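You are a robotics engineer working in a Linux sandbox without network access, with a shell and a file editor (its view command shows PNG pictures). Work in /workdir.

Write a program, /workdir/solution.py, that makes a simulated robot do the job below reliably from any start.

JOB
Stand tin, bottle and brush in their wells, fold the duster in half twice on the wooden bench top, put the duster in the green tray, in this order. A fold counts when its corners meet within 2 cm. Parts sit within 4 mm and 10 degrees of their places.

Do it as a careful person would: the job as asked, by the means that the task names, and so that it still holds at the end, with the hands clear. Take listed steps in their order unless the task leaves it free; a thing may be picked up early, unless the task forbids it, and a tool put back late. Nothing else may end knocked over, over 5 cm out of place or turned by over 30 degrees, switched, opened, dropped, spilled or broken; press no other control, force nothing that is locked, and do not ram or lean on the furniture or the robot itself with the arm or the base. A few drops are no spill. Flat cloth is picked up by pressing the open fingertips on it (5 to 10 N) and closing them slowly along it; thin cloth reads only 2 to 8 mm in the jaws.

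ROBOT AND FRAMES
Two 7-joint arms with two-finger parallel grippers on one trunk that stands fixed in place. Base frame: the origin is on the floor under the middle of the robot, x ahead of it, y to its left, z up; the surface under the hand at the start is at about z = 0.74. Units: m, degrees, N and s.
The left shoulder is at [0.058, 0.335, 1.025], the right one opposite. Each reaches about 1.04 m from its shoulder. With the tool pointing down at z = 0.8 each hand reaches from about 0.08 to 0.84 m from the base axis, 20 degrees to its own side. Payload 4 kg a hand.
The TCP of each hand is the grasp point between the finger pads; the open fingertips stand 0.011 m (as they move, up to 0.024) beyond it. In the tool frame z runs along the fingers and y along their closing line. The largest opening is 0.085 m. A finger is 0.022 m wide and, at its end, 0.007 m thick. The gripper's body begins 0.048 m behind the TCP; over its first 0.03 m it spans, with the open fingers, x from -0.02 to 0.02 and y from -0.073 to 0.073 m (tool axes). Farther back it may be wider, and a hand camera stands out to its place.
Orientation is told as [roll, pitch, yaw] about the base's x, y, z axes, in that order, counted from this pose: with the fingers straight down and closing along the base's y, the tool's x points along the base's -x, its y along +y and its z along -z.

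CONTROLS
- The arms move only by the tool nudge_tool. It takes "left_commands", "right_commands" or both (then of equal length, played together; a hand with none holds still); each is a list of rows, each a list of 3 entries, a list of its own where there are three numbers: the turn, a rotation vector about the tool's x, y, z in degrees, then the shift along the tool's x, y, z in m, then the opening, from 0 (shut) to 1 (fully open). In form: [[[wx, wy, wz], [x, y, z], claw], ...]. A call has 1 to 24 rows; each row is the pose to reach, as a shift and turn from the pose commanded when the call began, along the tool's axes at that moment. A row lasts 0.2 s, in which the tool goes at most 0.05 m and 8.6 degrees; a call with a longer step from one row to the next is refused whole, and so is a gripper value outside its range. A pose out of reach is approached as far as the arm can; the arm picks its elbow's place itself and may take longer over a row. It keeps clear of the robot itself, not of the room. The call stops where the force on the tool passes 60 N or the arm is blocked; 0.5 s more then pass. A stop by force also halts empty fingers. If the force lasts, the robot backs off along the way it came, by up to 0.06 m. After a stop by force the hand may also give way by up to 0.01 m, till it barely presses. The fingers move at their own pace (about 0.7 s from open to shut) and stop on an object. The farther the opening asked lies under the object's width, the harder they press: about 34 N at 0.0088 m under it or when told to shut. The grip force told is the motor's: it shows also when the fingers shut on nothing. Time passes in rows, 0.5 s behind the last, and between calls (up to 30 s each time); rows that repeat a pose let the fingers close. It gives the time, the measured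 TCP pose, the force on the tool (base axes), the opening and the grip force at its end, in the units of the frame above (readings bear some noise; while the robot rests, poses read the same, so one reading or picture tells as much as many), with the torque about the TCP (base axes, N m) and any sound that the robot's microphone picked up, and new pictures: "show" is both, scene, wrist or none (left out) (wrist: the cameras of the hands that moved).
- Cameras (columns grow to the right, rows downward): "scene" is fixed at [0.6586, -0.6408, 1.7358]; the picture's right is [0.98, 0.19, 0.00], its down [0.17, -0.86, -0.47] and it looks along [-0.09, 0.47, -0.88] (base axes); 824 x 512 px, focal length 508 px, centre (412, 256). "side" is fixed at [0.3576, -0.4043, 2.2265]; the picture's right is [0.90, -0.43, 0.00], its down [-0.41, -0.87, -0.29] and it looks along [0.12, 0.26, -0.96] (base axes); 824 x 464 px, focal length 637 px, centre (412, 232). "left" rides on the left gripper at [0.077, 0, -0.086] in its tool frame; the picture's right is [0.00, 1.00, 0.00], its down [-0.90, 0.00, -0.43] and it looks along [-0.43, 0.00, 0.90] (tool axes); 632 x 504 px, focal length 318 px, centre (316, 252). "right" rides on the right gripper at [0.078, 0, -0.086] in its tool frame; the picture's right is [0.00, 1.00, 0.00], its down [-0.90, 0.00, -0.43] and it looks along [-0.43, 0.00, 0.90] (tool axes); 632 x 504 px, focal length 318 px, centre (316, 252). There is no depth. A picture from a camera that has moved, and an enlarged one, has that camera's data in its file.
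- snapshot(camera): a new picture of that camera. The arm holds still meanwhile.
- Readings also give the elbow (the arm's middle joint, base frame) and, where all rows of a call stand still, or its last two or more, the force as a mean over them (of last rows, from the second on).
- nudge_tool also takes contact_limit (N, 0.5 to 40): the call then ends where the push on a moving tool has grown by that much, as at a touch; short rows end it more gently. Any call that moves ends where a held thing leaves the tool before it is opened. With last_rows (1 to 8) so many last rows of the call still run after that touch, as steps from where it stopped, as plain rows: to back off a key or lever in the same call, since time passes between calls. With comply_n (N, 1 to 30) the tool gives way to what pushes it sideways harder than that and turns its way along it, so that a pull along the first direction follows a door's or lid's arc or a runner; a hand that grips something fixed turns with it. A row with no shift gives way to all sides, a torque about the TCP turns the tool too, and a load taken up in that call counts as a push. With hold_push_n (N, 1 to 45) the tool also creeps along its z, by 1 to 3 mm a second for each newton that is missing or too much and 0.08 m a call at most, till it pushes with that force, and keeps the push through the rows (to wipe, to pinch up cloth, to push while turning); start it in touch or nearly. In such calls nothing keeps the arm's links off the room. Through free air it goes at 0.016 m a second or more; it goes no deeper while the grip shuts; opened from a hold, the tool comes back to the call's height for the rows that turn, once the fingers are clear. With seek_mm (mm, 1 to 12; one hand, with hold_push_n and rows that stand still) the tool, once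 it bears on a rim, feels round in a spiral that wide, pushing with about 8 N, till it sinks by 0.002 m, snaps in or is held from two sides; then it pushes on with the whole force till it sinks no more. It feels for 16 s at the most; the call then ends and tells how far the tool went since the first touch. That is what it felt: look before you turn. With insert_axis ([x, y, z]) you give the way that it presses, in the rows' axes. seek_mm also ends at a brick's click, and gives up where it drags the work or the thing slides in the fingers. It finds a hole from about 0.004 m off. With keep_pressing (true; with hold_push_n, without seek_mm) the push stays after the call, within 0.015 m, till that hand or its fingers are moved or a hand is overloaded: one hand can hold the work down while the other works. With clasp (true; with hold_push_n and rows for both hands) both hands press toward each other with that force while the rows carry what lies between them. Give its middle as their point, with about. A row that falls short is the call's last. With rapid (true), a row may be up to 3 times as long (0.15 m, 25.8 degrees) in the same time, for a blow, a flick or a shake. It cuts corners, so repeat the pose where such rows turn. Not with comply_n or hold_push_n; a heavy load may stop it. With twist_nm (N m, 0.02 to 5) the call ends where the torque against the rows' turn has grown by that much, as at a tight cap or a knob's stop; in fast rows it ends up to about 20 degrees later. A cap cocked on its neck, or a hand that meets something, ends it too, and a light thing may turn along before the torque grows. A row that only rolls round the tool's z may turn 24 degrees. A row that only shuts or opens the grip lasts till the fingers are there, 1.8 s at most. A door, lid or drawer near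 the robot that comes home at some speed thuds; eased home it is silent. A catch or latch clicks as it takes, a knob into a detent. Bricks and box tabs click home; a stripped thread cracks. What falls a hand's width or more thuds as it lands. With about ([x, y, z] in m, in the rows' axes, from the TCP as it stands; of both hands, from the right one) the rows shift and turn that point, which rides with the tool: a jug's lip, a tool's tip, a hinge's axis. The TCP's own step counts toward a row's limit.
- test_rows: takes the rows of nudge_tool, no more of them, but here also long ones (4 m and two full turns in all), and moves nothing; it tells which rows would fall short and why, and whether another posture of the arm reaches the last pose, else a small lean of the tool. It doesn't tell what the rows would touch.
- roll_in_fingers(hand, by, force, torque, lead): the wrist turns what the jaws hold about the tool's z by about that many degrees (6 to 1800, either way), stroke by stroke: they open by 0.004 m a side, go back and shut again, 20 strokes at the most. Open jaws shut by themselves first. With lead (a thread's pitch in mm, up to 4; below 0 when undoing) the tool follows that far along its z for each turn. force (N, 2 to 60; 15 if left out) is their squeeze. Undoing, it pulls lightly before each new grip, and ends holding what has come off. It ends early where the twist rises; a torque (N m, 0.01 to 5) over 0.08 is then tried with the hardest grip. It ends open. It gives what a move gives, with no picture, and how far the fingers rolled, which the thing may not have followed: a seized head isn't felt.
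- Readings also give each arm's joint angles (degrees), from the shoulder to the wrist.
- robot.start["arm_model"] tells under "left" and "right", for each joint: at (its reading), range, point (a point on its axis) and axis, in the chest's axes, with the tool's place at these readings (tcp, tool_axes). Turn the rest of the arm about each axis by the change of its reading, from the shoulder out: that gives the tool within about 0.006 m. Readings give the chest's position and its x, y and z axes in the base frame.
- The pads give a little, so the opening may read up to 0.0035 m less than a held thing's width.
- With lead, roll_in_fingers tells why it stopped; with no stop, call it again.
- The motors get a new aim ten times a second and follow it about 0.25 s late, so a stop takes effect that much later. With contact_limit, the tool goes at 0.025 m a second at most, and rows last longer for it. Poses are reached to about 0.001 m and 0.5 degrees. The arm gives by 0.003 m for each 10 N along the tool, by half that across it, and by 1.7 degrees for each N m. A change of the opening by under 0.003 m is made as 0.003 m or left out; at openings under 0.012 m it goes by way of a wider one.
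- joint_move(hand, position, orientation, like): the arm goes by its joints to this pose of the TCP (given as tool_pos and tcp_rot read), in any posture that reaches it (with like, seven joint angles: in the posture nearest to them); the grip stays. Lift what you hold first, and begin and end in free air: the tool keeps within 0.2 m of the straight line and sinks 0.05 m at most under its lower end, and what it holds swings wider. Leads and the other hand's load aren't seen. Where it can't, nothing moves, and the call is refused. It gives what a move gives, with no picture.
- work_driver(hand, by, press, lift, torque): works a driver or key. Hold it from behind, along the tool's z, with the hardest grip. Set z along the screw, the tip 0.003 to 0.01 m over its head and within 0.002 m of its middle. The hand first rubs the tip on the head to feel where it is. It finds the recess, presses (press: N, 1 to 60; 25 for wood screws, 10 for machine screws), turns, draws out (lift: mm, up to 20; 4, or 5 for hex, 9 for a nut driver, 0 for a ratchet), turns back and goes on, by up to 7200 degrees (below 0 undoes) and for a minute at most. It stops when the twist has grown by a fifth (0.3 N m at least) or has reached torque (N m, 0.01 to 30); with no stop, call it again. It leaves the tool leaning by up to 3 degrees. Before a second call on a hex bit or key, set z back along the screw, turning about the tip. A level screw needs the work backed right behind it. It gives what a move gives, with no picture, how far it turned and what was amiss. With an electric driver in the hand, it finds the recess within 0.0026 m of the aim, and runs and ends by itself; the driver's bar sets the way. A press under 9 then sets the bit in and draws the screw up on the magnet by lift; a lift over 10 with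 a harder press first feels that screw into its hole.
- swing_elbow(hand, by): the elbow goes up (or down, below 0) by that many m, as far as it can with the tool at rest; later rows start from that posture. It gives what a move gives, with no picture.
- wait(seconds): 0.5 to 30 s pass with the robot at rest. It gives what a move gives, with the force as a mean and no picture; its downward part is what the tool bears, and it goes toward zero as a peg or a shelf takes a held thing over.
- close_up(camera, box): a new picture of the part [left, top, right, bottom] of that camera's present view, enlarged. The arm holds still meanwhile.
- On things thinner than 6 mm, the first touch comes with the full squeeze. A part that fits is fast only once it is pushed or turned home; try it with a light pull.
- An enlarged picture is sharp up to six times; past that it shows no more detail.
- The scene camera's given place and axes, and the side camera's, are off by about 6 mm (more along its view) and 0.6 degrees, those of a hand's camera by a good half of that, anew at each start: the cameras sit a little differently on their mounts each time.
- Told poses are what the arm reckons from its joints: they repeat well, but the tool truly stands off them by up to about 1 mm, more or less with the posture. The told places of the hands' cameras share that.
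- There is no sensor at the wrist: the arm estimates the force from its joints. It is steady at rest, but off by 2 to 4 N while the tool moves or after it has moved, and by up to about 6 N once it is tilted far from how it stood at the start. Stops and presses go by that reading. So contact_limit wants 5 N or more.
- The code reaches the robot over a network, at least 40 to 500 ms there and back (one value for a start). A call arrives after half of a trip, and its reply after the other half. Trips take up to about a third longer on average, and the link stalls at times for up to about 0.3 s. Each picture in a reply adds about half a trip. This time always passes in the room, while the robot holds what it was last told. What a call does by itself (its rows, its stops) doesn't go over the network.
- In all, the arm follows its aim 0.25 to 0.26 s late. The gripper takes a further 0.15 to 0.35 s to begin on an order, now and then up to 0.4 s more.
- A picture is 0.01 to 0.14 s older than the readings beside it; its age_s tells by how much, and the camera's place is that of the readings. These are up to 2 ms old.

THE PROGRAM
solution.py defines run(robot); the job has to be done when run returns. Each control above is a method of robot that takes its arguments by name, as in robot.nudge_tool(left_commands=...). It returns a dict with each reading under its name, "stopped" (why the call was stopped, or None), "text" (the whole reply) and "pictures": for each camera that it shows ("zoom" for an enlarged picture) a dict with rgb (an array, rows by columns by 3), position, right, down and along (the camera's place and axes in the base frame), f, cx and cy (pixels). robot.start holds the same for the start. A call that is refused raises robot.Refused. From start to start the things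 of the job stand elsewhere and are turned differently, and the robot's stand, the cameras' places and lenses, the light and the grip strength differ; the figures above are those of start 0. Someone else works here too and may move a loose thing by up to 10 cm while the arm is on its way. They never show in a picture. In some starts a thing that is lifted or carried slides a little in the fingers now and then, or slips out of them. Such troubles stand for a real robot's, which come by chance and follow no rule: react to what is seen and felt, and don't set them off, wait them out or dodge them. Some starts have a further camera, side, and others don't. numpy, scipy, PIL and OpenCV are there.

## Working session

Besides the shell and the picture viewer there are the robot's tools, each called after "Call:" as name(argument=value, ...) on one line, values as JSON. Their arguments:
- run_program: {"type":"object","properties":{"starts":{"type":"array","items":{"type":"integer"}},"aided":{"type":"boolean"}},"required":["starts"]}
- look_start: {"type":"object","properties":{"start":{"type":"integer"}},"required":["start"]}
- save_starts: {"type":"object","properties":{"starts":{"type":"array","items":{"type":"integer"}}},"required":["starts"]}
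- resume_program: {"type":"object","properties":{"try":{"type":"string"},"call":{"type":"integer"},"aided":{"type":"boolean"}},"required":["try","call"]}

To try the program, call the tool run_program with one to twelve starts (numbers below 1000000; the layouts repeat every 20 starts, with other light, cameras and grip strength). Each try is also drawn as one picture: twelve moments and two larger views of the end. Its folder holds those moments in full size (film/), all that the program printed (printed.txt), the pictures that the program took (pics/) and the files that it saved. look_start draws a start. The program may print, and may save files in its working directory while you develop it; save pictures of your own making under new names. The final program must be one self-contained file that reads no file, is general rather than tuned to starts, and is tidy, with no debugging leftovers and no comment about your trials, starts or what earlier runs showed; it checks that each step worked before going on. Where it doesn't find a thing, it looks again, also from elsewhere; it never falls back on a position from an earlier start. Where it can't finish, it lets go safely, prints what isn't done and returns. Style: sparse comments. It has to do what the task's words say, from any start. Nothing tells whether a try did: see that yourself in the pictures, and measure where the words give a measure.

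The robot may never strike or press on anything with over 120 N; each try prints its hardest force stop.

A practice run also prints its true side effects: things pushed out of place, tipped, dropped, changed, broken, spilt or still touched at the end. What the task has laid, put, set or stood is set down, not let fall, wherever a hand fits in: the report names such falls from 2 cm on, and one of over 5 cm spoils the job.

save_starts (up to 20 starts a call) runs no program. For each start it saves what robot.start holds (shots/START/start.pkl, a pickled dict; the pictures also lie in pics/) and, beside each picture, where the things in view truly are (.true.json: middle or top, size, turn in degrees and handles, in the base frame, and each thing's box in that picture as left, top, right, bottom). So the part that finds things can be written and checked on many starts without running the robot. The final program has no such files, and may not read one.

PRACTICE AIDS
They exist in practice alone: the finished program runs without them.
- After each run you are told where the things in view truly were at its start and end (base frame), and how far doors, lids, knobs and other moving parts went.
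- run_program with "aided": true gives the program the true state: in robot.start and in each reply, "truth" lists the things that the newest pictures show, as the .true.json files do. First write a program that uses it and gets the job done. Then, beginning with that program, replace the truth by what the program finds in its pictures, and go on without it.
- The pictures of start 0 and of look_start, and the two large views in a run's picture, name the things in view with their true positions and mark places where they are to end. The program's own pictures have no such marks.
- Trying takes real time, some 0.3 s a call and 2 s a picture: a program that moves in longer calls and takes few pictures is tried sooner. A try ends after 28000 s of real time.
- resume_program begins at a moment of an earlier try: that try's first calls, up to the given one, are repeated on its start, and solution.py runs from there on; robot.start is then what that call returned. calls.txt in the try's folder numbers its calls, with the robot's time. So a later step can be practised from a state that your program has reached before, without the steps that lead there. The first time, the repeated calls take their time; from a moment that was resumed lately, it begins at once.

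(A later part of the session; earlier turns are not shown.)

```bash
cd /workdir; cat dev/c.py; cat dev/d.py dev/r4.py
```

```text
def tip_pose(tip, inward, tilt, gap, yaw):
    """The hand leaning along its closing line, with the inner edge of its lower fingertip at tip."""
    pose = Pose(tip, yaw, inward * tilt, gap)
    across = inward * np.cos(np.radians(tilt)) + Z * np.sin(np.radians(tilt))
    return pose.backed(reach(gap)).moved(across * gap / 2)


class Laying:
    """A drag that lays the hanging duster flat. Its fold comes to lie at spot, with the rest inward of it.

    track gives the fingertips' distance from spot, their height and how far the hand has come from hang, its
    first pose, to its last one.
    """

    def __init__(self, spot, inward, yaw, tilt, hang, trail, track):
        self.inward, self.yaw, self.tilt = inward, yaw, tilt
        self.tip = spot + trail * track[-1][0] + Z * track[-1][1]
        self.poses = [hang.toward(self.opened(0), share).but(p=spot + trail * d + Z * h).backed(reach(0))
                      for d, h, share in track]

    def opened(self, gap):
        return tip_pose(self.tip, self.inward, self.tilt, gap, self.yaw)


class Folding(Stowing):
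    """Folding the duster twice and putting it in the tray."""

    def survey_cloth(self, near, z=BENCH + 0.002):
        def found(view):
            self.spot_tray(view)
            self.cloth = find_cloth(view, lambda p: self.on_top(p, -0.005), z)
            return self.cloth is not None

        if not self.search(near, found):
            raise Trouble('the duster is nowhere to be seen')
        self.dus('seen')
        return self.cloth

    def pinch(self, poses, push):
        """Press the open fingertips on the cloth and close them along it."""
        self.play({h: [p.moved(-Z * 0.0017 * i) for i in (1, 2, 3)] for h, p in poses.items()}, hold_push_n=push)
        down = {hand: self.pose(hand) for hand in poses}
        self.play({h: [p.but(gap=p.gap * max(0, 1 - i / 8)) for i in range(1, 11)] for h, p in down.items()},
                  hold_push_n=push)
        self.play({hand: [self.pose(hand).moved(Z * 0.002)] * 3 for hand in poses})
        self.dus('pinch')
        return all(self.width(hand) > 0.001 for hand in poses)

    def release(self, hands, gap, away=0.0):
        poses = {hand: self.pose(hand).but(gap=gap) for hand in hands}
        self.play({h: [p, p] + self.trace(p, [p.moved(Z * 0.05 + away)], 0.03) for h, p in poses.items()})

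    def strip_centre(self, cloth):
        """Where the once folded duster is to lie: clear of the tray, of the bench's edges and in easy reach."""
        x = np.clip(0.48, self.low[0] + 0.15, self.high[0] - 0.14)
        swept = np.stack(np.meshgrid(np.linspace(-0.13, 0.09, 8), np.linspace(-0.16, 0.16, 9), 0), -1).reshape(-1, 3)
        spots = [np.array([x, y, BENCH]) for y in np.arange(self.low[1] + 0.18, self.high[1] - 0.18, 0.01)]
        return max(spots, key=lambda p: -abs(p[1] - 0.03) - 0.5 * abs(p[1] - cloth.centre[1])
                   - self.on_tray(p + swept, 0.03).sum())

    def fold_once(self, cloth):
        """Pinch the middles of two opposite edges, lift the duster by that line and lay it down doubled."""
        edges = {'left': np.mean(cloth.side(3), 0), 'right': np.mean(cloth.side(1), 0)}
        centre, across = at(edges['left'] + edges['right'], 2 * BENCH) / 2, unit(edges['left'] - edges['right'])
        half = np.linalg.norm(edges['left'] - edges['right']) / 2 - 0.02

        def pair(p, across=Y, half=SIDE / 2 - 0.02, gap=0.0):
            return {h: Pose(p + across * SIGN[h] * half, bearing(across) - 90 + 90 * SIGN[h], gap=gap) for h in HANDS}

        over = pair(centre + Z * 0.15, across, half, 0.04)
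        for hand in sorted(HANDS, key=self.is_parked):
            self.play({hand: self.way(hand, over[hand])})
        if not all(cloth.still_lies(self.look(hand)) for hand in HANDS):
            return False
        down = pair(centre + Z * 0.03, across, half, 0.04)
        self.move_both(down)
        if not self.pinch(down, 7):
            self.release(HANDS, 0.042)
            return False
        end = self.strip_centre(cloth) + X * (SIDE / 4 - 0.008) + Z * self.P['low1']
        lost = (self.move_both(pair(centre + Z * 0.196, across), pair(at(end - X * 0.21, BENCH + 0.196)), step=0.025)
                or self.move_both(pair(at(end - X * 0.17, BENCH + 0.151)), pair(end - X * 0.042 + Z * 0.01),
                                  pair(end - X * 0.03), pair(end), step=0.02))
        self.dus('laid1 %s' % lost)
        if self.P['iron']:
            self.play({h: [self.pose(h).but(gap=0.03)] for h in HANDS})
            self.move_both(*[{h: self.pose(h).but(p=at(self.pose(h).p + X * d, BENCH + reach(0.03) + self.P['iron'])) for h in HANDS} for d in (0, 0.035)], step=0.008)
        self.release(HANDS, 0.042, X * 0.02)
        return True

    def bench_laying(self, hand, near):
        """The best way to lay the duster, hanging by its middle, on the bare top."""
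        options = []
        swept = np.array([[0, 0, 0], [0.11, 0.115, 0], [0.11, -0.115, 0], [0.2, 0.08, 0], [0.2, -0.08, 0], [0.3, 0, 0]])
        for turn, x, y in product((135, 120, 105, 90), np.arange(0.42, 0.66, 0.03), np.arange(-0.15, 0.2, 0.03)):
            spot = np.array([x, y, BENCH])
            covered = spot + swept @ spin(Z * turn).T
            if self.on_top(covered, 0.01).all() and not self.on_tray(covered, 0.04).any():
                hang = Pose(spot, easy_yaw(hand, spot, turn + 90), heading(turn - 90) * self.P['pitch'], 0)
                laying = Laying(spot, heading(turn - 45), hang.yaw - 45, 40, hang, heading(turn), self.P['track'])
                room = self.room(hand, laying.poses + [laying.opened(0.04).backed(0.05)])
                options.append((min(room, 0.025) + 2e-4 * turn - 0.05 * np.linalg.norm(spot - near), laying))
        return max(options, key=lambda option: option[0], default=(-1, None))

    def tray_laying(self, hand, skew):
        options = []
        for side, flip, tilt, start, end in product((90, -90, 180), (90, -90), (40, 32, 24, 16, 8), (0.235, 0.21),
                                                    (0.078, 0.068)):
            inward = heading(self.tray.yaw + side)
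            yaw = easy_yaw(hand, self.tray.middle, bearing(inward) + flip)
            track = ((start, 0.185, 0.5), (start - 0.03, 0.13, 0.5), (0.043, 0.017, 1), (0.028, 0.009, 1), (0.008, 0.009, 1))
            spot = self.tray.middle - inward * end + heading(yaw) * skew
            laying = Laying(spot, inward, yaw, tilt, Pose(spot, yaw, gap=0), inward, track)
            room = self.room(hand, laying.poses + [laying.opened(0.03).backed(0.05)])
            options.append((min(room, 0.012) + 2e-4 * tilt + 0.2 * (start + end) - 1e-5 * abs(yaw - self.pose(hand).yaw), laying))
            laying.info=(round(room,4),side,flip,tilt,start,end)
        return max(options, key=lambda option: option[0])

    def lay(self, hand, laying):
        print('lay', hand, laying.tip * 1000, round(bearing(laying.inward)), round(laying.yaw), laying.tilt)
        lost = self.move(hand, laying.poses[0], step=0.025)
        self.dus('hang %s' % lost)
        lost = lost or self.move(hand, *laying.poses[1:], step=0.018)
        self.play({hand: [laying.opened(gap) for gap in (0.008, 0.016, 0.024, 0.03, 0.03)]})
        self.move(hand, laying.opened(0.03).backed(0.04), step=0.012)
        self.dus('laid %s' % lost)

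    def fold_again(self, cloth):
        """Pinch the middle of the first fold, lift the duster by it and lay it down doubled again."""
        crease = np.mean(cloth.side(2), 0)
        far = np.cross(unit(cloth.corners[3] - cloth.corners[2]), Z)
        gap = self.P['gap']
        spot = at(crease - far * self.P['inset'], BENCH + reach(gap) + 0.008)
        hand = 'left'
        seed = Pose(spot, easy_yaw(hand, spot, bearing(far) + 180), gap=gap)
        self.go(hand, seed.moved(Z * 0.09))
        if not cloth.still_lies(self.look(hand)):
            return False
        self.move(hand, seed)
        self.pinch({hand: seed}, self.P['push'])
        _, laying = self.bench_laying(hand, at([0.56, 0.0], BENCH))
        now, lean = self.pose(hand), far * self.P['pitch']
        self.move(hand, now.but(p=at(now.p - far * 0.03, BENCH + 0.1), lean=lean / 2),
                  now.but(p=at(now.p - far * 0.08, BENCH + 0.26), lean=lean), step=0.02)
        self.lay(hand, laying)
        self.spine = laying
        return True

    def scoop(self, hand, cloth):
        """Slide one finger under the spine of the folded duster, grip it and lift it; gives its middle's offset."""
        ends = min((cloth.side(i) for i in range(4)), key=lambda s: (s[0] + s[1]) @ self.spine.inward)
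        along = unit(ends[1] - ends[0])
        inward, middle = np.cross(Z, along), np.mean(ends, 0)
        yaw = easy_yaw(hand, middle, bearing(inward) + 90)
        tip = at(middle - along * 0.02 + inward * 0.009, BENCH + 0.006)
        pose = tip_pose(tip, inward, 40, 0.04, yaw)
        self.go(hand, pose.moved(Z * 0.08 - inward * 0.04))
        if not cloth.still_lies(self.look(hand)):
            return None
        self.move(hand, pose.moved(Z * 0.03 - inward * 0.03), pose.moved(-inward * 0.025), step=0.03)
        self.move(hand, pose, step=0.006)
        rows = [tip_pose(tip, inward, 40, gap, yaw).but(gap=gap - 0.005) for gap in np.linspace(0.04, 0.005, 8)]
        self.play({hand: rows + [tip_pose(tip + Z * 0.001, inward, 40, 0.004, yaw).but(gap=0)] * 4})
        self.dus('scoop')
        self.move(hand, Pose(at(pose.p + inward * 0.09, BENCH + 0.21), yaw, gap=0), step=0.02)
        return 0.02

    def duster(self):
        cloth = self.survey_cloth(self.cloth.centre if self.cloth else None)
        while not self.fold_once(cloth):
            cloth = self.survey_cloth(cloth.centre)
        cloth = self.survey_cloth(self.strip_centre(cloth))
        while not self.fold_again(cloth):
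            cloth = self.survey_cloth(cloth.centre)
        cloth = self.survey_cloth(self.spine.tip + self.spine.inward * 0.07, BENCH + 0.005)
        while (skew := self.scoop('right', cloth)) is None:
            cloth = self.survey_cloth(cloth.centre, BENCH + 0.005)
        _, laying = self.tray_laying('right', skew)
        print(laying.info)
        self.lay('right', laying)
        self.survey_cloth(self.tray.middle, BENCH + 0.009)

import traceback,time,os,re
_log=open('log.txt','w')
np.set_printoptions(precision=1,suppress=True,linewidth=200)
def print(*a):
    _log.write(' '.join(str(x) for x in a)+'\n'); _log.flush()
NAME={'tin':'polish tin','bottle':'oil bottle','brush':'track brush'}
def variant(): return int(re.search(r'start(\d+)', os.getcwd()).group(1))//20
def thing(a,name): return next((t for t in a.state.get('truth',[]) if t['name']==name),None)
def note(a,tag,item,hand):
    t=thing(a,NAME[item.name]); p=a.pose(hand); g=thing(a,'green tray')
    s=f"{a.state['time']:.0f}s {tag} w{a.width(hand)*1000:.1f} F{np.round(a.state[hand+'_wrist_force']).astype(int)}"
    if t:
        c=np.array(t['centre']); s+=f" inhand{(c-p.p)@p.axes*1000} tilt{t['tilt']} z{(t['foot_top_z'][0]-BENCH)*1000:.0f}"
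        if g: s+=f" well{(c-Tray(*g['centre'][:2],g['yaw']).well(item))[:2]*1000} tray{(a.tray.origin-g['centre'])[:2]*1000}"
    if tag=='seek': s+=' '+' '.join(l for l in a.state['text'].split('\n') if not l.startswith(('left_','right_','time','chest')))[:300]
    print(s)
Workplace.note=note
def dus(a,tag=''):
    t=thing(a,'duster'); s=f"{a.state['time']:.0f}s {tag} w{a.width('left')*1000:.1f}/{a.width('right')*1000:.1f}"
    if tag=='seen': s=f"{a.state['time']:.0f}s seen {a.cloth.size*1000} {a.cloth.fill:.2f} yaw{a.cloth.yaw:.0f}"
    if t and tag.split()[0] in('seen','hang'):
        C=np.array(t['own_corners']); D=lambda i,j: round(1000*np.linalg.norm(C[i]-C[j]))
        s+=f" top{(t['top_z']-.74)*1000:.0f} D {D(0,3)} {D(1,2)} | {D(0,1)} {D(2,3)} | {D(0,2)} {D(1,3)}"
        if D(0,1)<100: s+=' '+' '.join('(%d %d %d)'%tuple(np.round((c-C.mean(0))*1000)) for c in C)
        elif D(0,3)>100: s+=f" err{np.abs(a.cloth.corners-C)[:,:2].max()*1000:.0f}"
    print(s)
Workplace.dus=dus

import pickle
_look=Workplace.look
def look(a,hand):
    pic=a.snap(hand)
    if 'truth' in a.state:
        d={k:v for k,v in pic.items() if k!='rgb'}; d['jpg']=cv2.imencode('.png',pic['rgb'])[1]
        a.dump=getattr(a,'dump',0)+1
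        pickle.dump(dict(pic=d,mount=a.mount[hand],gains=a.gains[hand],truth=a.state['truth'],hand=hand,time=a.state['time'],seated=[i.name for i in a.seated],width=a.width(hand),
          tray=a.tray and (*a.tray.origin[:2],a.tray.yaw),low=a.low,high=a.high),open('look%03d.pkl'%a.dump,'wb'))
    return View(pic,a.mount[hand],a.gains[hand])
Workplace.look=look
_play=Arms.play
def play(a,tracks,**o):
    r=_play(a,tracks,**o)
    for h,rows in tracks.items():
        e=np.linalg.norm(a.pose(h).p-rows[-1].p); ang=np.degrees(Rotation.from_matrix(a.pose(h).axes.T@rows[-1].axes).magnitude())
        if not o and (r or e>0.004 or ang>2):
            print('OFF',f"{a.state['time']:.0f}s",h,round(e*1000),round(ang),rows[-1].p*1000,round(rows[-1].yaw),rows[-1].lean,a.state[h+'_joint angles'],' '.join(l for l in a.state['text'].split('\n') if not l.startswith(('left_','right_','time','chest')))[:400])
    return r
Arms.play=play
def zoom(a,p,r=0.2,cam='scene'):
    if not hasattr(a,'scene'): a.scene=View(a.snap(cam))
    v=a.scene; c=v.project(p); s=r*v.focal/np.linalg.norm(p-v.place)
    a.call('close_up',camera=cam,box=[int(max(0,c[0]-s)),int(max(0,c[1]-s*.8)),int(min(824,c[0]+s)),int(min(512,c[1]+s*.8))])
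def run(robot):
    a=Folding(robot); k=variant()%3
    a.P=dict(low1=0.03,iron=[0,0.007,0.004][k],pitch=45,gap=0.08,inset=0.014,push=10,track=((0.33,0.24,0),(0.3,0.195,0.1),(0.2,0.14,0.4),(0.045,0.02,1),(0.028,0.01,1),(0.008,0.01,1)))
    print('iron',a.P['iron'])
    try:
        a.begin()
        for it in a.items: a.stand(it)
        a.duster()
    except Exception: print(traceback.format_exc())
```

```bash
cd /workdir; for s in 176 181 207; do d=runs/025_start$s; (cd $d; ls look*.pkl | sort -V | tail -n +30 | xargs rm -f; ls pics | sort -V | tail -n +80 | sed 's|^|pics/|' | xargs rm -f; head -60 log.txt > l2; mv l2 log.txt; head -300 calls.txt > c2; mv c2 calls.txt); done; for d in runs/025*; do echo "== $d"; grep -v -e gripped -e seated -e over $d/log.txt | head -34 | cut -c1-220 | awk '!(/seen/ && n++>5)'; done
```

```text
== runs/025_start140
iron 0.007
tin right 22 -132 0.0147 True
28s touch w49.6 F[ 0 -2  1] inhand[-7.2 -0.3 26. ] tilt0 z4 well[-1.  -0.8] tray[1.6 0.8]
sits 0.96 [-0.8 -0.1  0. ]
33s let go w60.4 F[ 0 -2  0] inhand[ -6.4  -0.4 126.6] tilt0 z4 well[-1.  -0.8] tray[0.6 0.5]
bottle right 30 -137 0.0133 True
50s touch w33.5 F[-1  0  2] inhand[-1.7 -0.3 10.7] tilt0 z4 well[-0.5  0.2] tray[0.7 1.1]
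sits 0.9 [-0.7  0.5  0. ]
53s let go w43.6 F[ 0 -1  2] inhand[ -1.7  -1.  111.3] tilt0 z4 well[-0.5  0.2] tray[0.7 0.8]
brush right 30 -143 0.0118 True
sits 0 [0. 0. 0.]
sits 0 [0. 0. 0.]
brush right 30 -143 0.0118 True
91s touch w21.6 F[-1 -2  5] inhand[1.3 0.2 8.1] tilt0 z4 well[ 0.6 -0.7] tray[ 1.5 -0.9]
sits 0.77 [-0.1  1.2  0. ]
95s let go w31.6 F[ 0 -3  2] inhand[  1.7   1.7 108. ] tilt0 z4 well[ 0.6 -1.7] tray[ 2.  -1.3]
99s seen [323.1 310.4] 0.95 yaw5 top23 D 315 319 | 313 298 | 446 434 err4
116s pinch w2.4/2.4
124s laid1 None w2.4/2.4
133s seen [159.  321.3] 0.98 yaw0 top11 D 10 5 | 319 318 | 321 316
144s pinch w3.6/85.3
OFF 148s left 6 0 [ 519.2   31.9 1000. ] 180 [45.   0.3 -0. ] [91.6, 27.4, 56.1, 112.1, 24.6, 19.8, -66.4] left joints allow a turn about the tool's z of: [280.0, -120.0]
lay left [567.9   7.7 750. ] 60 150 40
151s hang None w3.6/85.3 top268 D 13 15 | 24 8 | 14 21 (-7 9 0) (-1 -14 -3) (3 0 -2) (5 5 4)
160s laid None w30.0/85.3
163s seen [159.2 160.5] 0.97 yaw-31 top17 D 4 50 | 50 6 | 2 49 (-1 13 0) (2 -37 -1) (-3 13 -1) (3 12 0)
174s scoop w85.3/4.4
(np.float64(0.0762), 90, 90, 32, 0.235, 0.078)
lay right [ 591.6 -355.1  753. ] 92 -178 32
180s hang None w85.3/3.6 top202 D 11 42 | 35 9 | 10 42 (-6 3 1) (20 -17 14) (-9 3 -9) (-4 10 -7)
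188s laid None w85.3/30.0
190s seen [164. 169.] 0.93 yaw7 top21 D 13 16 | 7 5 | 11 19 (-2 -4 1) (-5 -8 -4) (2 6 -1) (6 6 2)
== runs/025_start153
iron 0.007
tin left 22 267 0.0098 True
30s touch w50.0 F[0 1 5] inhand[-4.   0.3 27.1] tilt0 z4 well[1.4 0.2] tray[ 0.9 -0.2]
OFF 34s left 5 0 [ 632.4 -210.9  816.4] 178 [21.9 -0.9  0. ] [45.7, 71.6, -16.8, 30.9, 35.0, 66.0, -57.7] left joints allow a turn about the tool's z of: [240.0, -120.0]
sits 0.96 [0.8 0.  0. ]
35s let go w60.5 F[1 1 1] inhand[ -4.5   1.4 127.8] tilt0 z4 well[1.4 0.2] tray[ 1.2 -0.2]
bottle right 12 -130 0.0159 True
56s touch w33.7 F[1 0 0] inhand[0.6 0.1 8.7] tilt2 z19 well[1.6 2. ] tray[0.5 2.1]
58s again w33.7 F[2 0 1] inhand[0.  0.2 8.7] tilt2 z4 well[1.6 2. ] tray[0.5 2.1]
sits 0.87 [-0.2  0.2  0. ]
63s let go w44.5 F[ 1  0 -1] inhand[ -1.2  -0.6 108.2] tilt0 z4 well[0.6 1. ] tray[-0.9  3. ]
brush left 0 180 0.015 True
83s touch w21.8 F[0 0 1] inhand[ 0.7 -0.2  6. ] tilt0 z4 well[2.5 1.6] tray[1.2 0.6]
sits 0.9 [1.3 0.  0. ]
88s let go w31.6 F[0 0 1] inhand[  1.3   0.1 106. ] tilt0 z4 well[2.5 0.6] tray[1.6 0.8]
Traceback (most recent call last):
  File "solution.py", line 1156, in run
    a.duster()
    ~~~~~~~~^^
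  File "solution.py", line 1083, in duster
    cloth = self.survey_cloth(self.cloth.centre if self.cloth else None)
  File "solution.py", line 949, in survey_cloth
    raise Trouble('the duster is nowhere to be seen')
<run_path>.Trouble: the duster is nowhere to be seen

== runs/025_start170
iron 0.004
tin right 30 -130 0.0132 True
31s touch w49.1 F[ 1 -1  1] inhand[-7.2 -0.4 24.4] tilt0 z4 well[0.1 0.2] tray[0.7 0.4]
sits 0.47 [0.3 0.7 0. ]
35s let go w60.3 F[ 2 -1 -1] inhand[ -7.8   0.7 126.1] tilt0 z4 well[0.1 0.2] tray[2.2 0.2]
sits 0.9 [ 0.2 -0.2  0. ]
bottle right 12 -120 0.0156 True
58s touch w33.6 F[-1 -1  1] inhand[-1.4  0.2 10.6] tilt2 z19 well[ 0.8 -1.3] tray[ 2.3 -0.6]
60s again w33.6 F[ 1 -1  2] inhand[-1.4 -0.3 10.6] tilt2 z4 well[-1.2 -0.3] tray[0.3 0.4]
sits 0.85 [-0.1 -1.   0. ]
64s let go w43.5 F[ 1 -1  0] inhand[ -0.7  -0.1 112.1] tilt0 z4 well[-0.2 -0.3] tray[1.1 0.4]
brush right 30 -124 0.0025 False
OFF 77s right 461 1 [ 522.4 -213.3  829.4] -125 [17.4 24.5 -0. ] [-115.9, -56.9, -145.2, 71.8, -57.2, 36.9, 46.4] right joints allow a turn about the tool's z of: [220.0, -150.0] stopped in row 7 (right hand): the held t
81s let go w32.3 F[1 0 1] inhand[ 43.8 -43.8 178.7] tilt0 z0 well[ 10.4 703. ] tray[1.1 0.4]
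brush right 22 -126 0.0135 True
99s touch w22.0 F[2 2 1] inhand[ 0.  -0.2  6.7] tilt0 z19 well[0.4 0. ] tray[0.4 1.6]
100s again w22.0 F[1 1 2] inhand[-0.3  0.3  6.9] tilt0 z4 well[1.4 0. ] tray[-0.6  1.6]
sits 0.88 [ 0.7 -0.8  0. ]
104s let go w32.1 F[1 1 0] inhand[  0.5  -1.  107.1] tilt0 z4 well[0.4 0. ] tray[0.8 1.6]
109s seen [323.2 308.9] 0.95 yaw5 top23 D 316 319 | 312 297 | 445 434 err5
131s pinch w2.4/2.4
138s laid1 None w2.4/2.4
148s seen [160.2 319.6] 0.97 yaw-4 top7 D 7 5 | 319 318 | 322 315
164s pinch w4.1/85.3
OFF 167s left 6 1 [ 486.2  136.7 1000. ] 176 [44.9 -2.9  0. ] [102.2, 14.6, 74.9, 130.3, 44.9, 7.8, -71.7] left joints allow a turn about the tool's z of: [270.0, -220.0]
lay left [567.9   7.7 750. ] 60 150 40
169s hang None w4.1/85.3 top258 D 5 25 | 36 38 | 39 32 (-17 7 1) (10 -16 -1) (22 6 -4) (-15 4 4)
179s laid None w30.4/85.3
182s seen [161.4 182.3] 0.85 yaw-32 top36 D 3 29 | 17 42 | 43 15 (-15 -1 0) (2 -5 0) (27 10 1) (-13 -3 -1)
193s scoop w85.3/3.2
(np.float64(0.0496), 90, -90, 40, 0.235, 0.078)
lay right [ 455.5 -195.2  753. ] -25 -115 40
201s hang None w85.3/2.8 top205 D 18 17 | 47 34 | 50 29 (-23 -1 15) (18 1 -5) (12 -3 -20) (-6 3 9)
209s laid None w85.3/29.5
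== runs/025_start175
iron 0.004
tin right 37 -176 0.0116 True
35s touch w49.2 F[-2 -1  2] inhand[-10.7  -0.7  28.3] tilt0 z4 well[-153.    19.3] tray[-0.  -1.2]
sits 0.0 [0. 0. 0.]
40s let go w60.4 F[-1 -2 -2] inhand[-10.6  -0.6 128.9] tilt0 z4 well[-153.    19.3] tray[-0.  -1.3]
tin right 0 -161 0.018 True
58s touch w50.0 F[-2  0  0] inhand[-0.8 -0.  22.6] tilt0 z4 well[ 0.  -0.7] tray[ 0.4 -1.3]
sits 0.95 [ 0.1 -0.6  0. ]
62s let go w60.4 F[-1  0  2] inhand[ -0.5  -0.4 123.8] tilt0 z4 well[ 0.  -0.7] tray[ 0.5 -1.4]
bottle right 12 -115 0.0161 True
83s touch w34.0 F[-1  0  0] inhand[-0.   0.9 14.3] tilt2 z18 well[ 0.9 -0.9] tray[ 0.3 -1.9]
85s again w34.0 F[-2 -1  2] inhand[-0.   0.3 14.6] tilt1 z4 well[ 0.9 -0.9] tray[ 0.3 -1.9]
sits 0.88 [ 1.  -0.4  0. ]
89s let go w44.5 F[0 1 0] inhand[  0.9  -0.1 114.8] tilt0 z4 well[0.9 0.1] tray[ 1.  -1.2]
brush right 12 -124 0.0156 True
108s touch w22.0 F[-2  0  3] inhand[2.  0.1 5.9] tilt1 z20 well[ 1.4 -2.6] tray[ 1.6 -3.3]
109s again w22.0 F[-1  0  3] inhand[1.8 0.9 5.9] tilt1 z20 well[ 2.4 -2.6] tray[ 1.6 -3.3]
115s seek w22.0 F[0 1 2] inhand[2.4 0.7 6.5] tilt2 z4 well[0.4 1.4] tray[ 1.6 -2.3] right joints allow a turn about the tool's z of: [300.0, -160.0] the right tool went since the first touch: [-0.0016, 0.0024, -0.0156] s
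sits 0.76 [ 0.6 -0.8  0. ]
120s let go w31.5 F[-2  1  1] inhand[  1.2  -0.5 106.6] tilt0 z4 well[-0.6  0.4] tray[1.1 0.2]
124s seen [323.4 310.2] 0.95 yaw9 top22 D 314 319 | 313 298 | 446 434 err4
144s pinch w2.5/2.5
151s laid1 None w2.5/2.5
162s seen [158.8 319.7] 0.98 yaw0 top10 D 9 4 | 318 318 | 321 315
179s pinch w4.0/85.1
lay left [597.9  37.7 750. ] 60 150 40
185s hang None w4.0/85.1 top257 D 7 25 | 35 40 | 44 29 (-19 6 0) (10 -14 0) (25 6 -4) (-14 3 4)
195s laid None w30.4/85.1
198s seen [166.6 182.7] 0.84 yaw-28 top35 D 6 26 | 32 50 | 56 26 (-23 -3 0) (9 -3 0) (31 10 2) (-17 -5 0)
212s scoop w85.1/4.0
(np.float64(0.0592), 90, 90, 24, 0.235, 0.078)
lay right [ 379.4 -289.5  753. ] 107 -163 24
220s hang None w85.1/3.6 top203 D 20 20 | 37 35 | 51 24 (-15 -3 22) (4 -7 -10) (8 8 -22) (2 2 12)
228s laid None w85.1/29.6
== runs/025_start176
iron 0.004
tin right 0 -130 0.0179 True
43s touch w50.2 F[-1  0  0] inhand[-0.1 -0.4 22.8] tilt0 z4 well[-133.6   78.8] tray[-0.  -0.1]
sits 0.0 [0. 0. 0.]
47s let go w60.4 F[-1 -1 -2] inhand[  0.2  -0.3 124.1] tilt0 z4 well[-132.6   78.8] tray[ 0.4 -0.2]
tin right 0 -187 0.0179 True
61s touch w50.2 F[ 0 -2  0] inhand[ 1.1 -0.2 23. ] tilt0 z4 well[ 1.4 -0.2] tray[-0.7 -1. ]
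sits 0.94 [ 0.4 -0.4  0. ]
65s let go w60.4 F[ 0 -2 -2] inhand[  1.2  -1.  123.6] tilt0 z4 well[ 1.4 -0.2] tray[0.3 0.2]
bottle right 37 -157 0.0124 True
81s touch w33.7 F[-1 -2  6] inhand[-0.3 -0.4 11.9] tilt0 z4 well[-0.4  0.3] tray[-0.6 -0.5]
OFF 84s right 4 0 [ 640.2 -407.3  826.6] -157 [34.  14.7  0. ] [-45.2, 48.6, -38.2, 107.5, 16.1, 4.0, 32.1] right joints allow a turn about the tool's z of: [300.0, -200.0]
sits 0.9 [0.5 0.3 0. ]
85s let go w44.6 F[-1 -1  0] inhand[ -0.5  -0.3 112.4] tilt0 z4 well[-0.4  0.3] tray[ 0.  -0.2]
brush right 22 -142 0.0128 True
103s touch w22.1 F[ 0 -1 -1] inhand[1.8 1.1 7.6] tilt0 z4 well[-1.7 -0.3] tray[-0.5 -1. ]
sits 0.89 [-1.3 -0.6  0. ]
107s let go w32.0 F[-1 -2 -1] inhand[  0.5   0.2 107.6] tilt0 z4 well[-1.7  0.7] tray[0.5 0.9]
115s seen [319.4 311.4] 0.95 yaw10 top22 D 315 318 | 313 298 | 445 435 err4
140s pinch w2.3/2.6
147s laid1 None w2.3/2.3
157s seen [158.9 320.1] 0.97 yaw1 top5 D 9 2 | 319 318 | 320 317
170s pinch w3.3/85.1
lay left [597.9 -22.3 750. ] 60 150 40
176s hang None w3.3/85.1 top258 D 6 16 | 38 32 | 34 34 (-15 10 1) (12 -16 -2) (17 -1 -4) (-13 6 5)
186s laid None w30.0/85.1
189s seen [166.7 171.3] 0.87 yaw-28 top33 D 5 14 | 23 32 | 32 21 (-14 2 0) (8 -4 -1) (18 5 2) (-13 -3 -2)
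196s seen [167.5 171.1] 0.87 yaw-28 top33 D 5 14 | 23 32 | 32 21 (-14 2 0) (8 -4 -1) (18 5 2) (-13 -3 -2)
202s seen [167.5 171.3] 0.87 yaw-28 top33 D 5 14 | 23 32 | 32 21 (-14 2 0) (8 -4 -1) (18 5 2) (-13 -3 -2)
209s seen [167.3 171.4] 0.87 yaw-28 top33 D 5 14 | 23 32 | 32 21 (-14 2 0) (8 -4 -1) (18 5 2) (-13 -3 -2)
== runs/025_start181
iron 0
tin right 30 -129 0.0134 True
32s touch w49.2 F[-1  0  0] inhand[-12.    0.1  32.6] tilt0 z4 well[1.2 0.6] tray[0.2 0.3]
33s again w49.2 F[-2  0  0] inhand[-12.1  -0.2  32.6] tilt0 z4 well[ 1.2 -0.4] tray[1.2 0.3]
sits 0.96 [ 0.5 -0.5  0. ]
38s let go w60.3 F[ 0  0 -1] inhand[-12.3  -0.7 133.7] tilt0 z4 well[ 1.2 -0.4] tray[1.3 0.3]
bottle right 12 -124 0.0161 True
58s touch w33.6 F[-1  0  2] inhand[-1.  -0.1 12.4] tilt0 z4 well[0.2 0.2] tray[ 0.8 -0.3]
60s again w33.6 F[-1 -1  2] inhand[-1.  -0.2 12.4] tilt0 z4 well[0.2 0.2] tray[ 0.8 -0.3]
sits 0.87 [ 0.9 -0.2  0. ]
64s let go w44.4 F[-1 -1 -1] inhand[ -0.8   0.1 112.2] tilt0 z4 well[1.2 0.2] tray[1.1 0.1]
brush right 44 -165 0.0099 True
86s touch w21.6 F[0 1 3] inhand[1.4 0.5 7.2] tilt1 z4 well[-1.3  0.5] tray[ 0.4 -2. ]
sits 0.88 [-0.7  1.4  0. ]
90s let go w31.5 F[-1  0  0] inhand[  1.1   1.1 107.2] tilt0 z4 well[-1.3  0.5] tray[ 0.4 -1.7]
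94s seen [323.7 310.6] 0.95 yaw5 top23 D 316 319 | 312 297 | 445 434 err4
117s pinch w2.4/2.4
124s laid1 None w2.4/2.4
131s seen [158.7 320.6] 0.98 yaw-0 top9 D 9 5 | 319 318 | 321 316
145s pinch w3.9/85.2
OFF 149s left 5 0 [ 472.8   31.1 1000. ] 180 [45.  -0.1  0. ] [71.5, 17.1, 18.6, 115.9, 60.3, 34.8, -102.3] left joints allow a turn about the tool's z of: [280.0, -140.0]
lay left [567.9   7.7 750. ] 60 150 40
152s hang None w3.9/85.2 top259 D 17 18 | 48 23 | 35 39 (-10 22 0) (-1 -26 1) (7 -10 -3) (5 14 1)
162s laid None w30.0/85.2
165s seen [160.8 165.4] 0.91 yaw-26 top35 D 15 17 | 15 7 | 12 24 (-6 4 2) (-8 -10 -3) (5 1 -1) (9 6 1)
173s seen [161.1 166.1] 0.91 yaw-26 top35 D 15 17 | 15 7 | 12 24 (-6 4 2) (-8 -10 -3) (5 1 -1) (9 6 1)
180s seen [160.9 165.6] 0.91 yaw-25 top35 D 15 17 | 15 7 | 12 24 (-6 4 2) (-8 -10 -3) (5 1 -1) (9 6 1)
187s seen [160.9 165.6] 0.91 yaw-26 top35 D 15 17 | 15 7 | 12 24 (-6 4 2) (-8 -10 -3) (5 1 -1) (9 6 1)
== runs/025_start182
iron 0
tin right 30 -141 0.0127 True
27s touch w49.6 F[-2  1  0] inhand[-8.1  0.5 24.4] tilt0 z4 well[1.1 0.6] tray[0.4 1.6]
sits 0.64 [0.6 0.4 0. ]
31s let go w60.5 F[-2  1 -1] inhand[ -8.4   0.1 125. ] tilt0 z4 well[1.1 0.6] tray[0.9 1.9]
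bottle right 22 -131 0.0141 True
51s touch w33.5 F[-2  0  0] inhand[-2.6  0.3 11.9] tilt0 z4 well[0.4 1.3] tray[0.9 1.8]
sits 0.9 [ 0.5 -0.7  0. ]
55s let go w44.3 F[-3  0 -1] inhand[ -3.8  -0.3 111.4] tilt0 z4 well[0.4 0.3] tray[1.2 1.5]
brush right 0 -125 0.018 True
76s touch w21.7 F[-1  0  2] inhand[-0.8  0.6  7.1] tilt0 z4 well[0.6 1.1] tray[1.4 1.1]
sits 0.92 [0.4 0.6 0. ]
80s let go w31.6 F[-1  1  0] inhand[ -0.6  -0.7 107.5] tilt0 z4 well[-0.4  1.1] tray[1.5 1.2]
83s seen [324.1 310.1] 0.95 yaw5 top23 D 316 319 | 312 297 | 445 434 err6
104s pinch w2.8/2.5
111s laid1 None w2.8/2.5
117s seen [158.2 320.8] 0.98 yaw-0 top12 D 9 5 | 318 318 | 321 315
133s pinch w4.3/85.3
OFF 137s left 6 0 [ 474.6   32.9 1000. ] 180 [45.   0.1 -0. ] [83.6, 18.8, 34.2, 116.1, 53.7, 30.7, -97.0] left joints allow a turn about the tool's z of: [280.0, -140.0]
lay left [567.9   7.7 750. ] 60 150 40
140s hang None w4.0/85.3 top256 D 9 27 | 35 40 | 43 27 (-19 6 0) (10 -14 0) (24 10 -4) (-14 -2 3)
150s laid None w29.5/85.3
153s seen [165.7 184.2] 0.84 yaw-28 top35 D 5 30 | 28 52 | 56 23 (-22 -3 -1) (6 -3 0) (32 11 1) (-17 -5 -2)
163s scoop w85.3/3.1
(np.float64(0.0571), -90, 90, 32, 0.235, 0.078)
lay right [ 469.9 -364.   753. ] 85 -185 32
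169s hang None w85.3/2.8 top205 D 29 20 | 52 37 | 60 27 (-22 11 24) (9 -13 -10) (13 1 -24) (2 2 11)
177s laid None w85.3/30.4
179s seen [178.8 190. ] 0.86 yaw-8 top24 D 12 17 | 39 44 | 56 27 (-18 -19 -2) (9 9 0) (18 23 5) (-8 -12 -1)
== runs/025_start183
iron 0
tin right 30 -164 0.0125 True
36s touch w49.7 F[ 0 -1  0] inhand[-6.  -0.9 25.1] tilt0 z19 well[1.2 0.6] tray[ 0.9 -0.6]
38s again w49.7 F[ 1 -1  1] inhand[-6.7 -1.  24.5] tilt0 z4 well[-0.8 -0.4] tray[ 0.9 -0.6]
sits 0.98 [ 0.1 -0.7  0. ]
44s let go w60.5 F[ 0  1 -1] inhand[ -6.8  -1.3 125.5] tilt0 z4 well[-0.8 -0.4] tray[ 1.6 -1. ]
bottle right 37 -143 0.0124 True
OFF 63s right 228 2 [ 675.6 -311.   838.2] -148 [31.3 19.7 -0. ] [-0.6, 49.0, -27.7, 92.4, 47.9, 9.7, -22.6] right joints allow a turn about the tool's z of: [260.0, -220.0] stopped in row 12 (right hand): the held thing
sits 0.0 [0. 0. 0.]
68s let go w43.9 F[0 0 1] inhand[-15.7  -5.6 190.5] tilt90 z-7 well[ 53.2 250.2] tray[ 1.9 -0.6]
bottle lying right 50 -72 -0.9918
Traceback (most recent call last):
  File "solution.py", line 1155, in run
    for it in a.items: a.stand(it)
                       ~~~~~~~^^^^
  File "solution.py", line 910, in stand
    (self.move_standing if item.upright else self.move_lying)(item)
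    ~~~~~~~~~~~~~~~~~~~~~~~~~~~~~~~~~~~~~~~~~~~~~~~~~~~~~~~~~^^^^^^
  File "solution.py", line 882, in move_lying
    raise Trouble(f'no hand gets at the fallen {item.name}')
<run_path>.Trouble: no hand gets at the fallen bottle

== runs/025_start184
iron 0
tin right 30 -132 0.0135 True
tin right 37 -134 0.0124 True
tin right 44 -136 0.0114 True
OFF 25s right 4 1 [697.3 287.8 815. ] -136 [31.6 30.6  0. ] [40.1, 69.6, -11.5, 47.4, 22.7, 20.8, -13.9] right joints allow a turn about the tool's z of: [210.0, -210.0]
42s touch w49.9 F[0 1 1] inhand[-10.1   0.3  25.2] tilt0 z4 well[1.6 0.1] tray[1.  0.4]
sits 0.95 [ 0.4 -0.5  0. ]
46s let go w60.9 F[ 0  2 -1] inhand[-11.8  -0.9 124.7] tilt0 z4 well[0.6 0.1] tray[1.4 0.2]
bottle right 37 -167 0.012 True
67s touch w33.9 F[0 0 0] inhand[ 0.3 -0.4 11.5] tilt0 z4 well[ 0.4 -0. ] tray[-0.3 -1.2]
sits 0.86 [ 0.5 -1.   0. ]
70s let go w44.4 F[0 2 0] inhand[  0.1  -0.7 110.3] tilt0 z4 well[-0.6 -0. ] tray[ 0.  -1.2]
brush right 0 -121 0.018 True
unwind right [-15.0, 29.2, -13.5, 119.8, 44.1, -5.7, -27.6]
97s touch w22.0 F[-2  0  6] inhand[-0.1  0.2  5. ] tilt0 z4 well[-0.1  0.5] tray[0.5 0.1]
sits 0.81 [ 0.2 -0.1  0. ]
102s let go w32.5 F[0 0 0] inhand[  0.5  -0.7 104.3] tilt0 z4 well[-0.1  0.5] tray[ 1.  -2.4]
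106s seen [321.9 309. ] 0.95 yaw5 top23 D 315 319 | 312 298 | 445 434 err5
125s pinch w2.3/2.3
132s laid1 None w2.3/2.3
139s seen [158.3 322.6] 0.97 yaw-0 top13 D 10 8 | 318 318 | 321 315
153s pinch w3.5/85.3
lay left [567.9   7.7 750. ] 60 150 40
160s hang None w3.5/85.3 top259 D 6 9 | 30 19 | 21 28 (-6 12 -3) (6 -15 1) (3 -7 1) (-3 11 2)
170s laid None w30.4/85.3
173s seen [160.2 163.8] 0.92 yaw-32 top40 D 5 3 | 23 20 | 20 23 (7 8 3) (-9 -8 -2) (-7 -6 -1) (10 5 1)
185s scoop w85.3/3.5
(np.float64(0.0289), 90, 90, 40, 0.235, 0.078)
lay right [ 495.3 -345.3  753. ] 77 -193 40
192s hang None w85.3/3.2 top211 D 10 32 | 29 29 | 39 27 (2 10 14) (-15 -10 1) (8 -6 -21) (5 7 5)
199s laid None w85.3/29.6
unwind right [-71.1, 76.5, -76.8, 103.9, -137.7, -51.5, 155.4]
212s seen [155.8 189. ] 0.74 yaw-21 top43 D 2 39 | 11 30 | 32 13 (-4 -6 1) (-14 -4 -3) (20 15 0) (-2 -6 0)
== runs/025_start207
iron 0.007
tin left 22 176 0.0065 True
30s touch w49.5 F[ 2 -1  1] inhand[-4.7 -0.3 26.2] tilt0 z4 well[ 0.  -0.3] tray[-0.  -1.5]
sits 0.98 [-0.2 -0.9  0. ]
34s let go w60.1 F[0 0 0] inhand[ -5.8  -0.8 127.1] tilt0 z4 well[ 0.  -0.3] tray[ 0.2 -2.1]
bottle right 22 -124 0.0146 True
57s touch w33.5 F[ 0 -1  1] inhand[ 0.  -0.2 10.5] tilt0 z4 well[-1.2  1.2] tray[-0.2  0.7]
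sits 0.89 [-0.7  0.2  0. ]
61s let go w44.1 F[-1  0 -1] inhand[ -0.   -0.  110.1] tilt0 z4 well[-1.2  1.2] tray[-0.   1.2]
brush left 0 187 0.0143 True
81s touch w21.5 F[ 1  1 -1] inhand[0.6 0.  3.4] tilt0 z19 well[-0.   0.2] tray[-0.1 -0.4]
83s again w21.5 F[0 0 2] inhand[0.2 0.5 4. ] tilt0 z4 well[-1.  -0.8] tray[-0.1 -0.4]
sits 0.93 [ 0.1 -0.9  0. ]
87s let go w32.4 F[ 3  0 -1] inhand[  0.3  -0.  102.8] tilt0 z4 well[-0.   0.2] tray[ 0.5 -1.6]
90s seen [323.  310.6] 0.95 yaw5 top23 D 316 319 | 312 297 | 445 434 err4
120s pinch w2.3/2.7
127s laid1 None w2.3/2.7
137s seen [160.1 322. ] 0.97 yaw-0 top13 D 10 5 | 319 317 | 320 316
152s pinch w3.5/85.0
OFF 156s left 5 1 [ 475.   143.4 1000. ] 180 [45. -0.  0.] [111.2, 25.4, 90.1, 130.3, -25.5, 9.8, -6.6] left joints allow a turn about the tool's z of: [270.0, -70.0]
lay left [597.9  67.7 750. ] 60 150 40
158s hang None w3.5/85.0 top259 D 7 6 | 42 33 | 37 38 (-9 19 -3) (7 -20 2) (8 -14 0) (-6 16 2)
169s laid None w30.4/85.0
172s seen [160.7 160.5] 0.93 yaw-29 top43 D 5 6 | 19 9 | 13 15 (2 8 3) (-4 -9 -2) (0 -4 -1) (3 4 1)
182s seen [159.8 160.3] 0.94 yaw-29 top43 D 5 6 | 19 9 | 13 15 (2 8 3) (-4 -9 -2) (0 -4 -1) (3 4 1)
193s seen [160.2 160.6] 0.94 yaw-29 top43 D 5 6 | 19 9 | 13 15 (2 8 3) (-4 -9 -2) (0 -4 -1) (3 4 1)
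204s seen [159.9 160.5] 0.94 yaw-28 top43 D 5 6 | 19 9 | 13 15 (2 8 3) (-4 -9 -2) (0 -4 -1) (3 4 1)
== runs/025_start208
iron 0.007
tin right 30 -132 0.0135 True
27s touch w49.6 F[ 0 -2  0] inhand[-6.9  0.1 25. ] tilt0 z4 well[0.9 0.3] tray[0.7 0.6]
sits 0.97 [ 1.  -0.8  0. ]
31s let go w60.3 F[-1 -2  0] inhand[ -7.4  -0.4 126.6] tilt0 z4 well[0.9 0.3] tray[0.7 0.4]
bottle right 0 -110 0.0179 True
49s touch w34.0 F[0 0 1] inhand[0.3 0.  7.3] tilt0 z4 well[0.1 0.9] tray[0.6 0.1]
sits 0.9 [-0.2 -0.4  0. ]
53s let go w43.5 F[ 1 -1 -2] inhand[  0.6   0.5 107. ] tilt0 z4 well[0.1 0.9] tray[0.8 0.3]
brush right 12 -121 0.0153 True
70s touch w22.0 F[1 0 2] inhand[ 2.3 -0.7  5.9] tilt1 z20 well[ 0.8 -0.4] tray[ 2.6 -1.7]
71s again w22.0 F[ 0 -1  1] inhand[ 3.6 -0.2  6. ] tilt4 z19 well[1.8 0.6] tray[ 2.6 -1.7]
79s seek w22.0 F[ 1 -3  1] inhand[ 4.4 -0.2  6.2] tilt8 z3 well[-1.2  4.6] tray[2.6 7.3] right joints allow a turn about the tool's z of: [310.0, -140.0] the right tool went since the first touch: [-0.003, -0.006, -0.015
sits 0.83 [-0.4  0.7  0. ]
82s let go w32.3 F[ 1 -3  0] inhand[ -1.1  -0.3 106.2] tilt0 z4 well[-0.2 -0.4] tray[ 1.1 -0.3]
87s seen [323.8 310.1] 0.95 yaw5 top23 D 315 319 | 312 298 | 445 434 err2
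107s pinch w3.2/2.4
114s laid1 None w2.8/2.4
125s seen [159.6 320.3] 0.97 yaw-0 top7 D 8 4 | 319 318 | 321 316
140s pinch w4.8/84.8
OFF 144s left 6 0 [ 472.3  102.6 1000. ] 180 [45.  -0.2  0. ] [77.4, 11.1, 32.7, 125.6, 66.1, 27.5, -102.8] left joints allow a turn about the tool's z of: [280.0, -180.0]
lay left [567.9   7.7 750. ] 60 150 40
146s hang None w4.3/84.8 top257 D 8 23 | 26 11 | 17 22 (-7 8 0) (0 -17 -2) (9 4 -1) (-1 4 4)
156s laid None w29.5/84.8
158s seen [161.3 162. ] 0.91 yaw-31 top37 D 4 16 | 10 8 | 11 9 (-3 2 2) (-4 -7 -3) (7 4 -1) (0 0 1)
169s scoop w84.8/5.2
(np.float64(0.0567), -90, -90, 32, 0.235, 0.078)
lay right [ 354.1 -234.6  753. ] -57 -147 32
177s hang None w84.8/4.3 top205 D 16 40 | 14 30 | 38 28 (-5 3 11) (-17 2 4) (12 -9 -21) (11 3 7)
184s laid None w84.8/30.0
187s seen [168.3 183.1] 0.92 yaw33 top27 D 10 25 | 17 31 | 37 18 (-8 12 0) (-7 -5 0) (14 -18 0) (2 11 0)
== runs/025_start209
iron 0.007
tin right 22 -130 0.0146 True
OFF 22s right 596 2 [ 616.5 -405.8  823.5] -127 [13.3 17.5 -0. ] [26.2, 56.8, -44.0, 58.6, 42.5, 55.7, -15.8] right joints allow a turn about the tool's z of: [200.0, -200.0] stopped in row 8 (right hand): the held thing
25s let go w60.5 F[1 2 1] inhand[-40.3   5.9 239.8] tilt0 z0 well[-24.5 594.3] tray[1.  0.8]
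tin right 12 -136 0.0022 True
44s touch w50.1 F[2 0 0] inhand[-3.8  1.1 24.5] tilt3 z17 well[1.5 0.3] tray[1.5 2.7]
46s again w50.1 F[1 0 1] inhand[-4.2  0.7 24.7] tilt2 z4 well[0.5 0.3] tray[1.5 2.7]
sits 0.97 [1.1 0.7 0. ]
50s let go w59.9 F[0 2 0] inhand[ -3.5   1.4 126.3] tilt0 z4 well[1.5 0.3] tray[1.5 0.4]
bottle right 12 -138 0.0161 True
68s touch w33.6 F[1 2 2] inhand[-1.4  1.7  9.4] tilt1 z4 well[ 0.5 -0.5] tray[0.3 1.4]
sits 0.86 [ 0.6 -0.7  0. ]
72s let go w44.5 F[ 0  1 -1] inhand[ -1.5   1.3 109.7] tilt0 z4 well[ 0.5 -0.5] tray[0.8 1.2]
brush right 30 -141 0.012 True
89s touch w21.6 F[0 1 3] inhand[ 2.2 -0.2 10.4] tilt0 z4 well[ 0.1 -0.9] tray[-1.1  0. ]
sits 0.85 [-1.1 -0.5  0. ]
93s let go w31.6 F[2 1 1] inhand[  1.2  -0.5 110.1] tilt0 z4 well[-0.9 -0.9] tray[-0.7 -0.6]
96s seen [322.2 308.4] 0.95 yaw5 top23 D 315 319 | 312 298 | 445 434 err3
112s pinch w2.5/2.5
119s laid1 None w2.5/2.5
129s seen [159.3 320.5] 0.98 yaw0 top11 D 9 5 | 318 317 | 320 315
148s pinch w4.5/85.1
OFF 151s left 5 1 [ 475.3   24.4 1000. ] 180 [45.   0.2 -0. ] [102.2, 26.8, 61.8, 114.8, 24.9, 23.0, -70.6] left joints allow a turn about the tool's z of: [280.0, -90.0]
lay left [567.9   7.7 750. ] 60 150 40
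154s hang None w3.9/85.1 top257 D 7 26 | 37 28 | 31 31 (-16 7 0) (11 -18 0) (15 7 -4) (-12 3 4)
164s laid None w30.5/85.1
166s seen [156.8 181.5] 0.86 yaw-32 top35 D 5 35 | 13 36 | 37 8 (-11 2 2) (-6 -9 -2) (25 8 -3) (-9 -2 1)
177s scoop w85.1/2.5
(np.float64(0.0568), -90, -90, 40, 0.235, 0.078)
lay right [ 423.7 -326.4  753. ] -73 -163 40
188s hang None w85.1/2.5 top203 D 12 16 | 28 31 | 42 18 (-8 7 17) (0 -6 -6) (8 -6 -20) (1 4 9)
195s laid None w85.1/30.5
unwind right [2.3, 54.4, -51.8, 120.4, -107.1, -83.0, 94.2]
212s seen [166.  184.2] 0.92 yaw24 top33 D 17 17 | 33 30 | 45 20 (-16 16 -6) (2 -12 0) (15 -13 11) (-1 8 -6)
```

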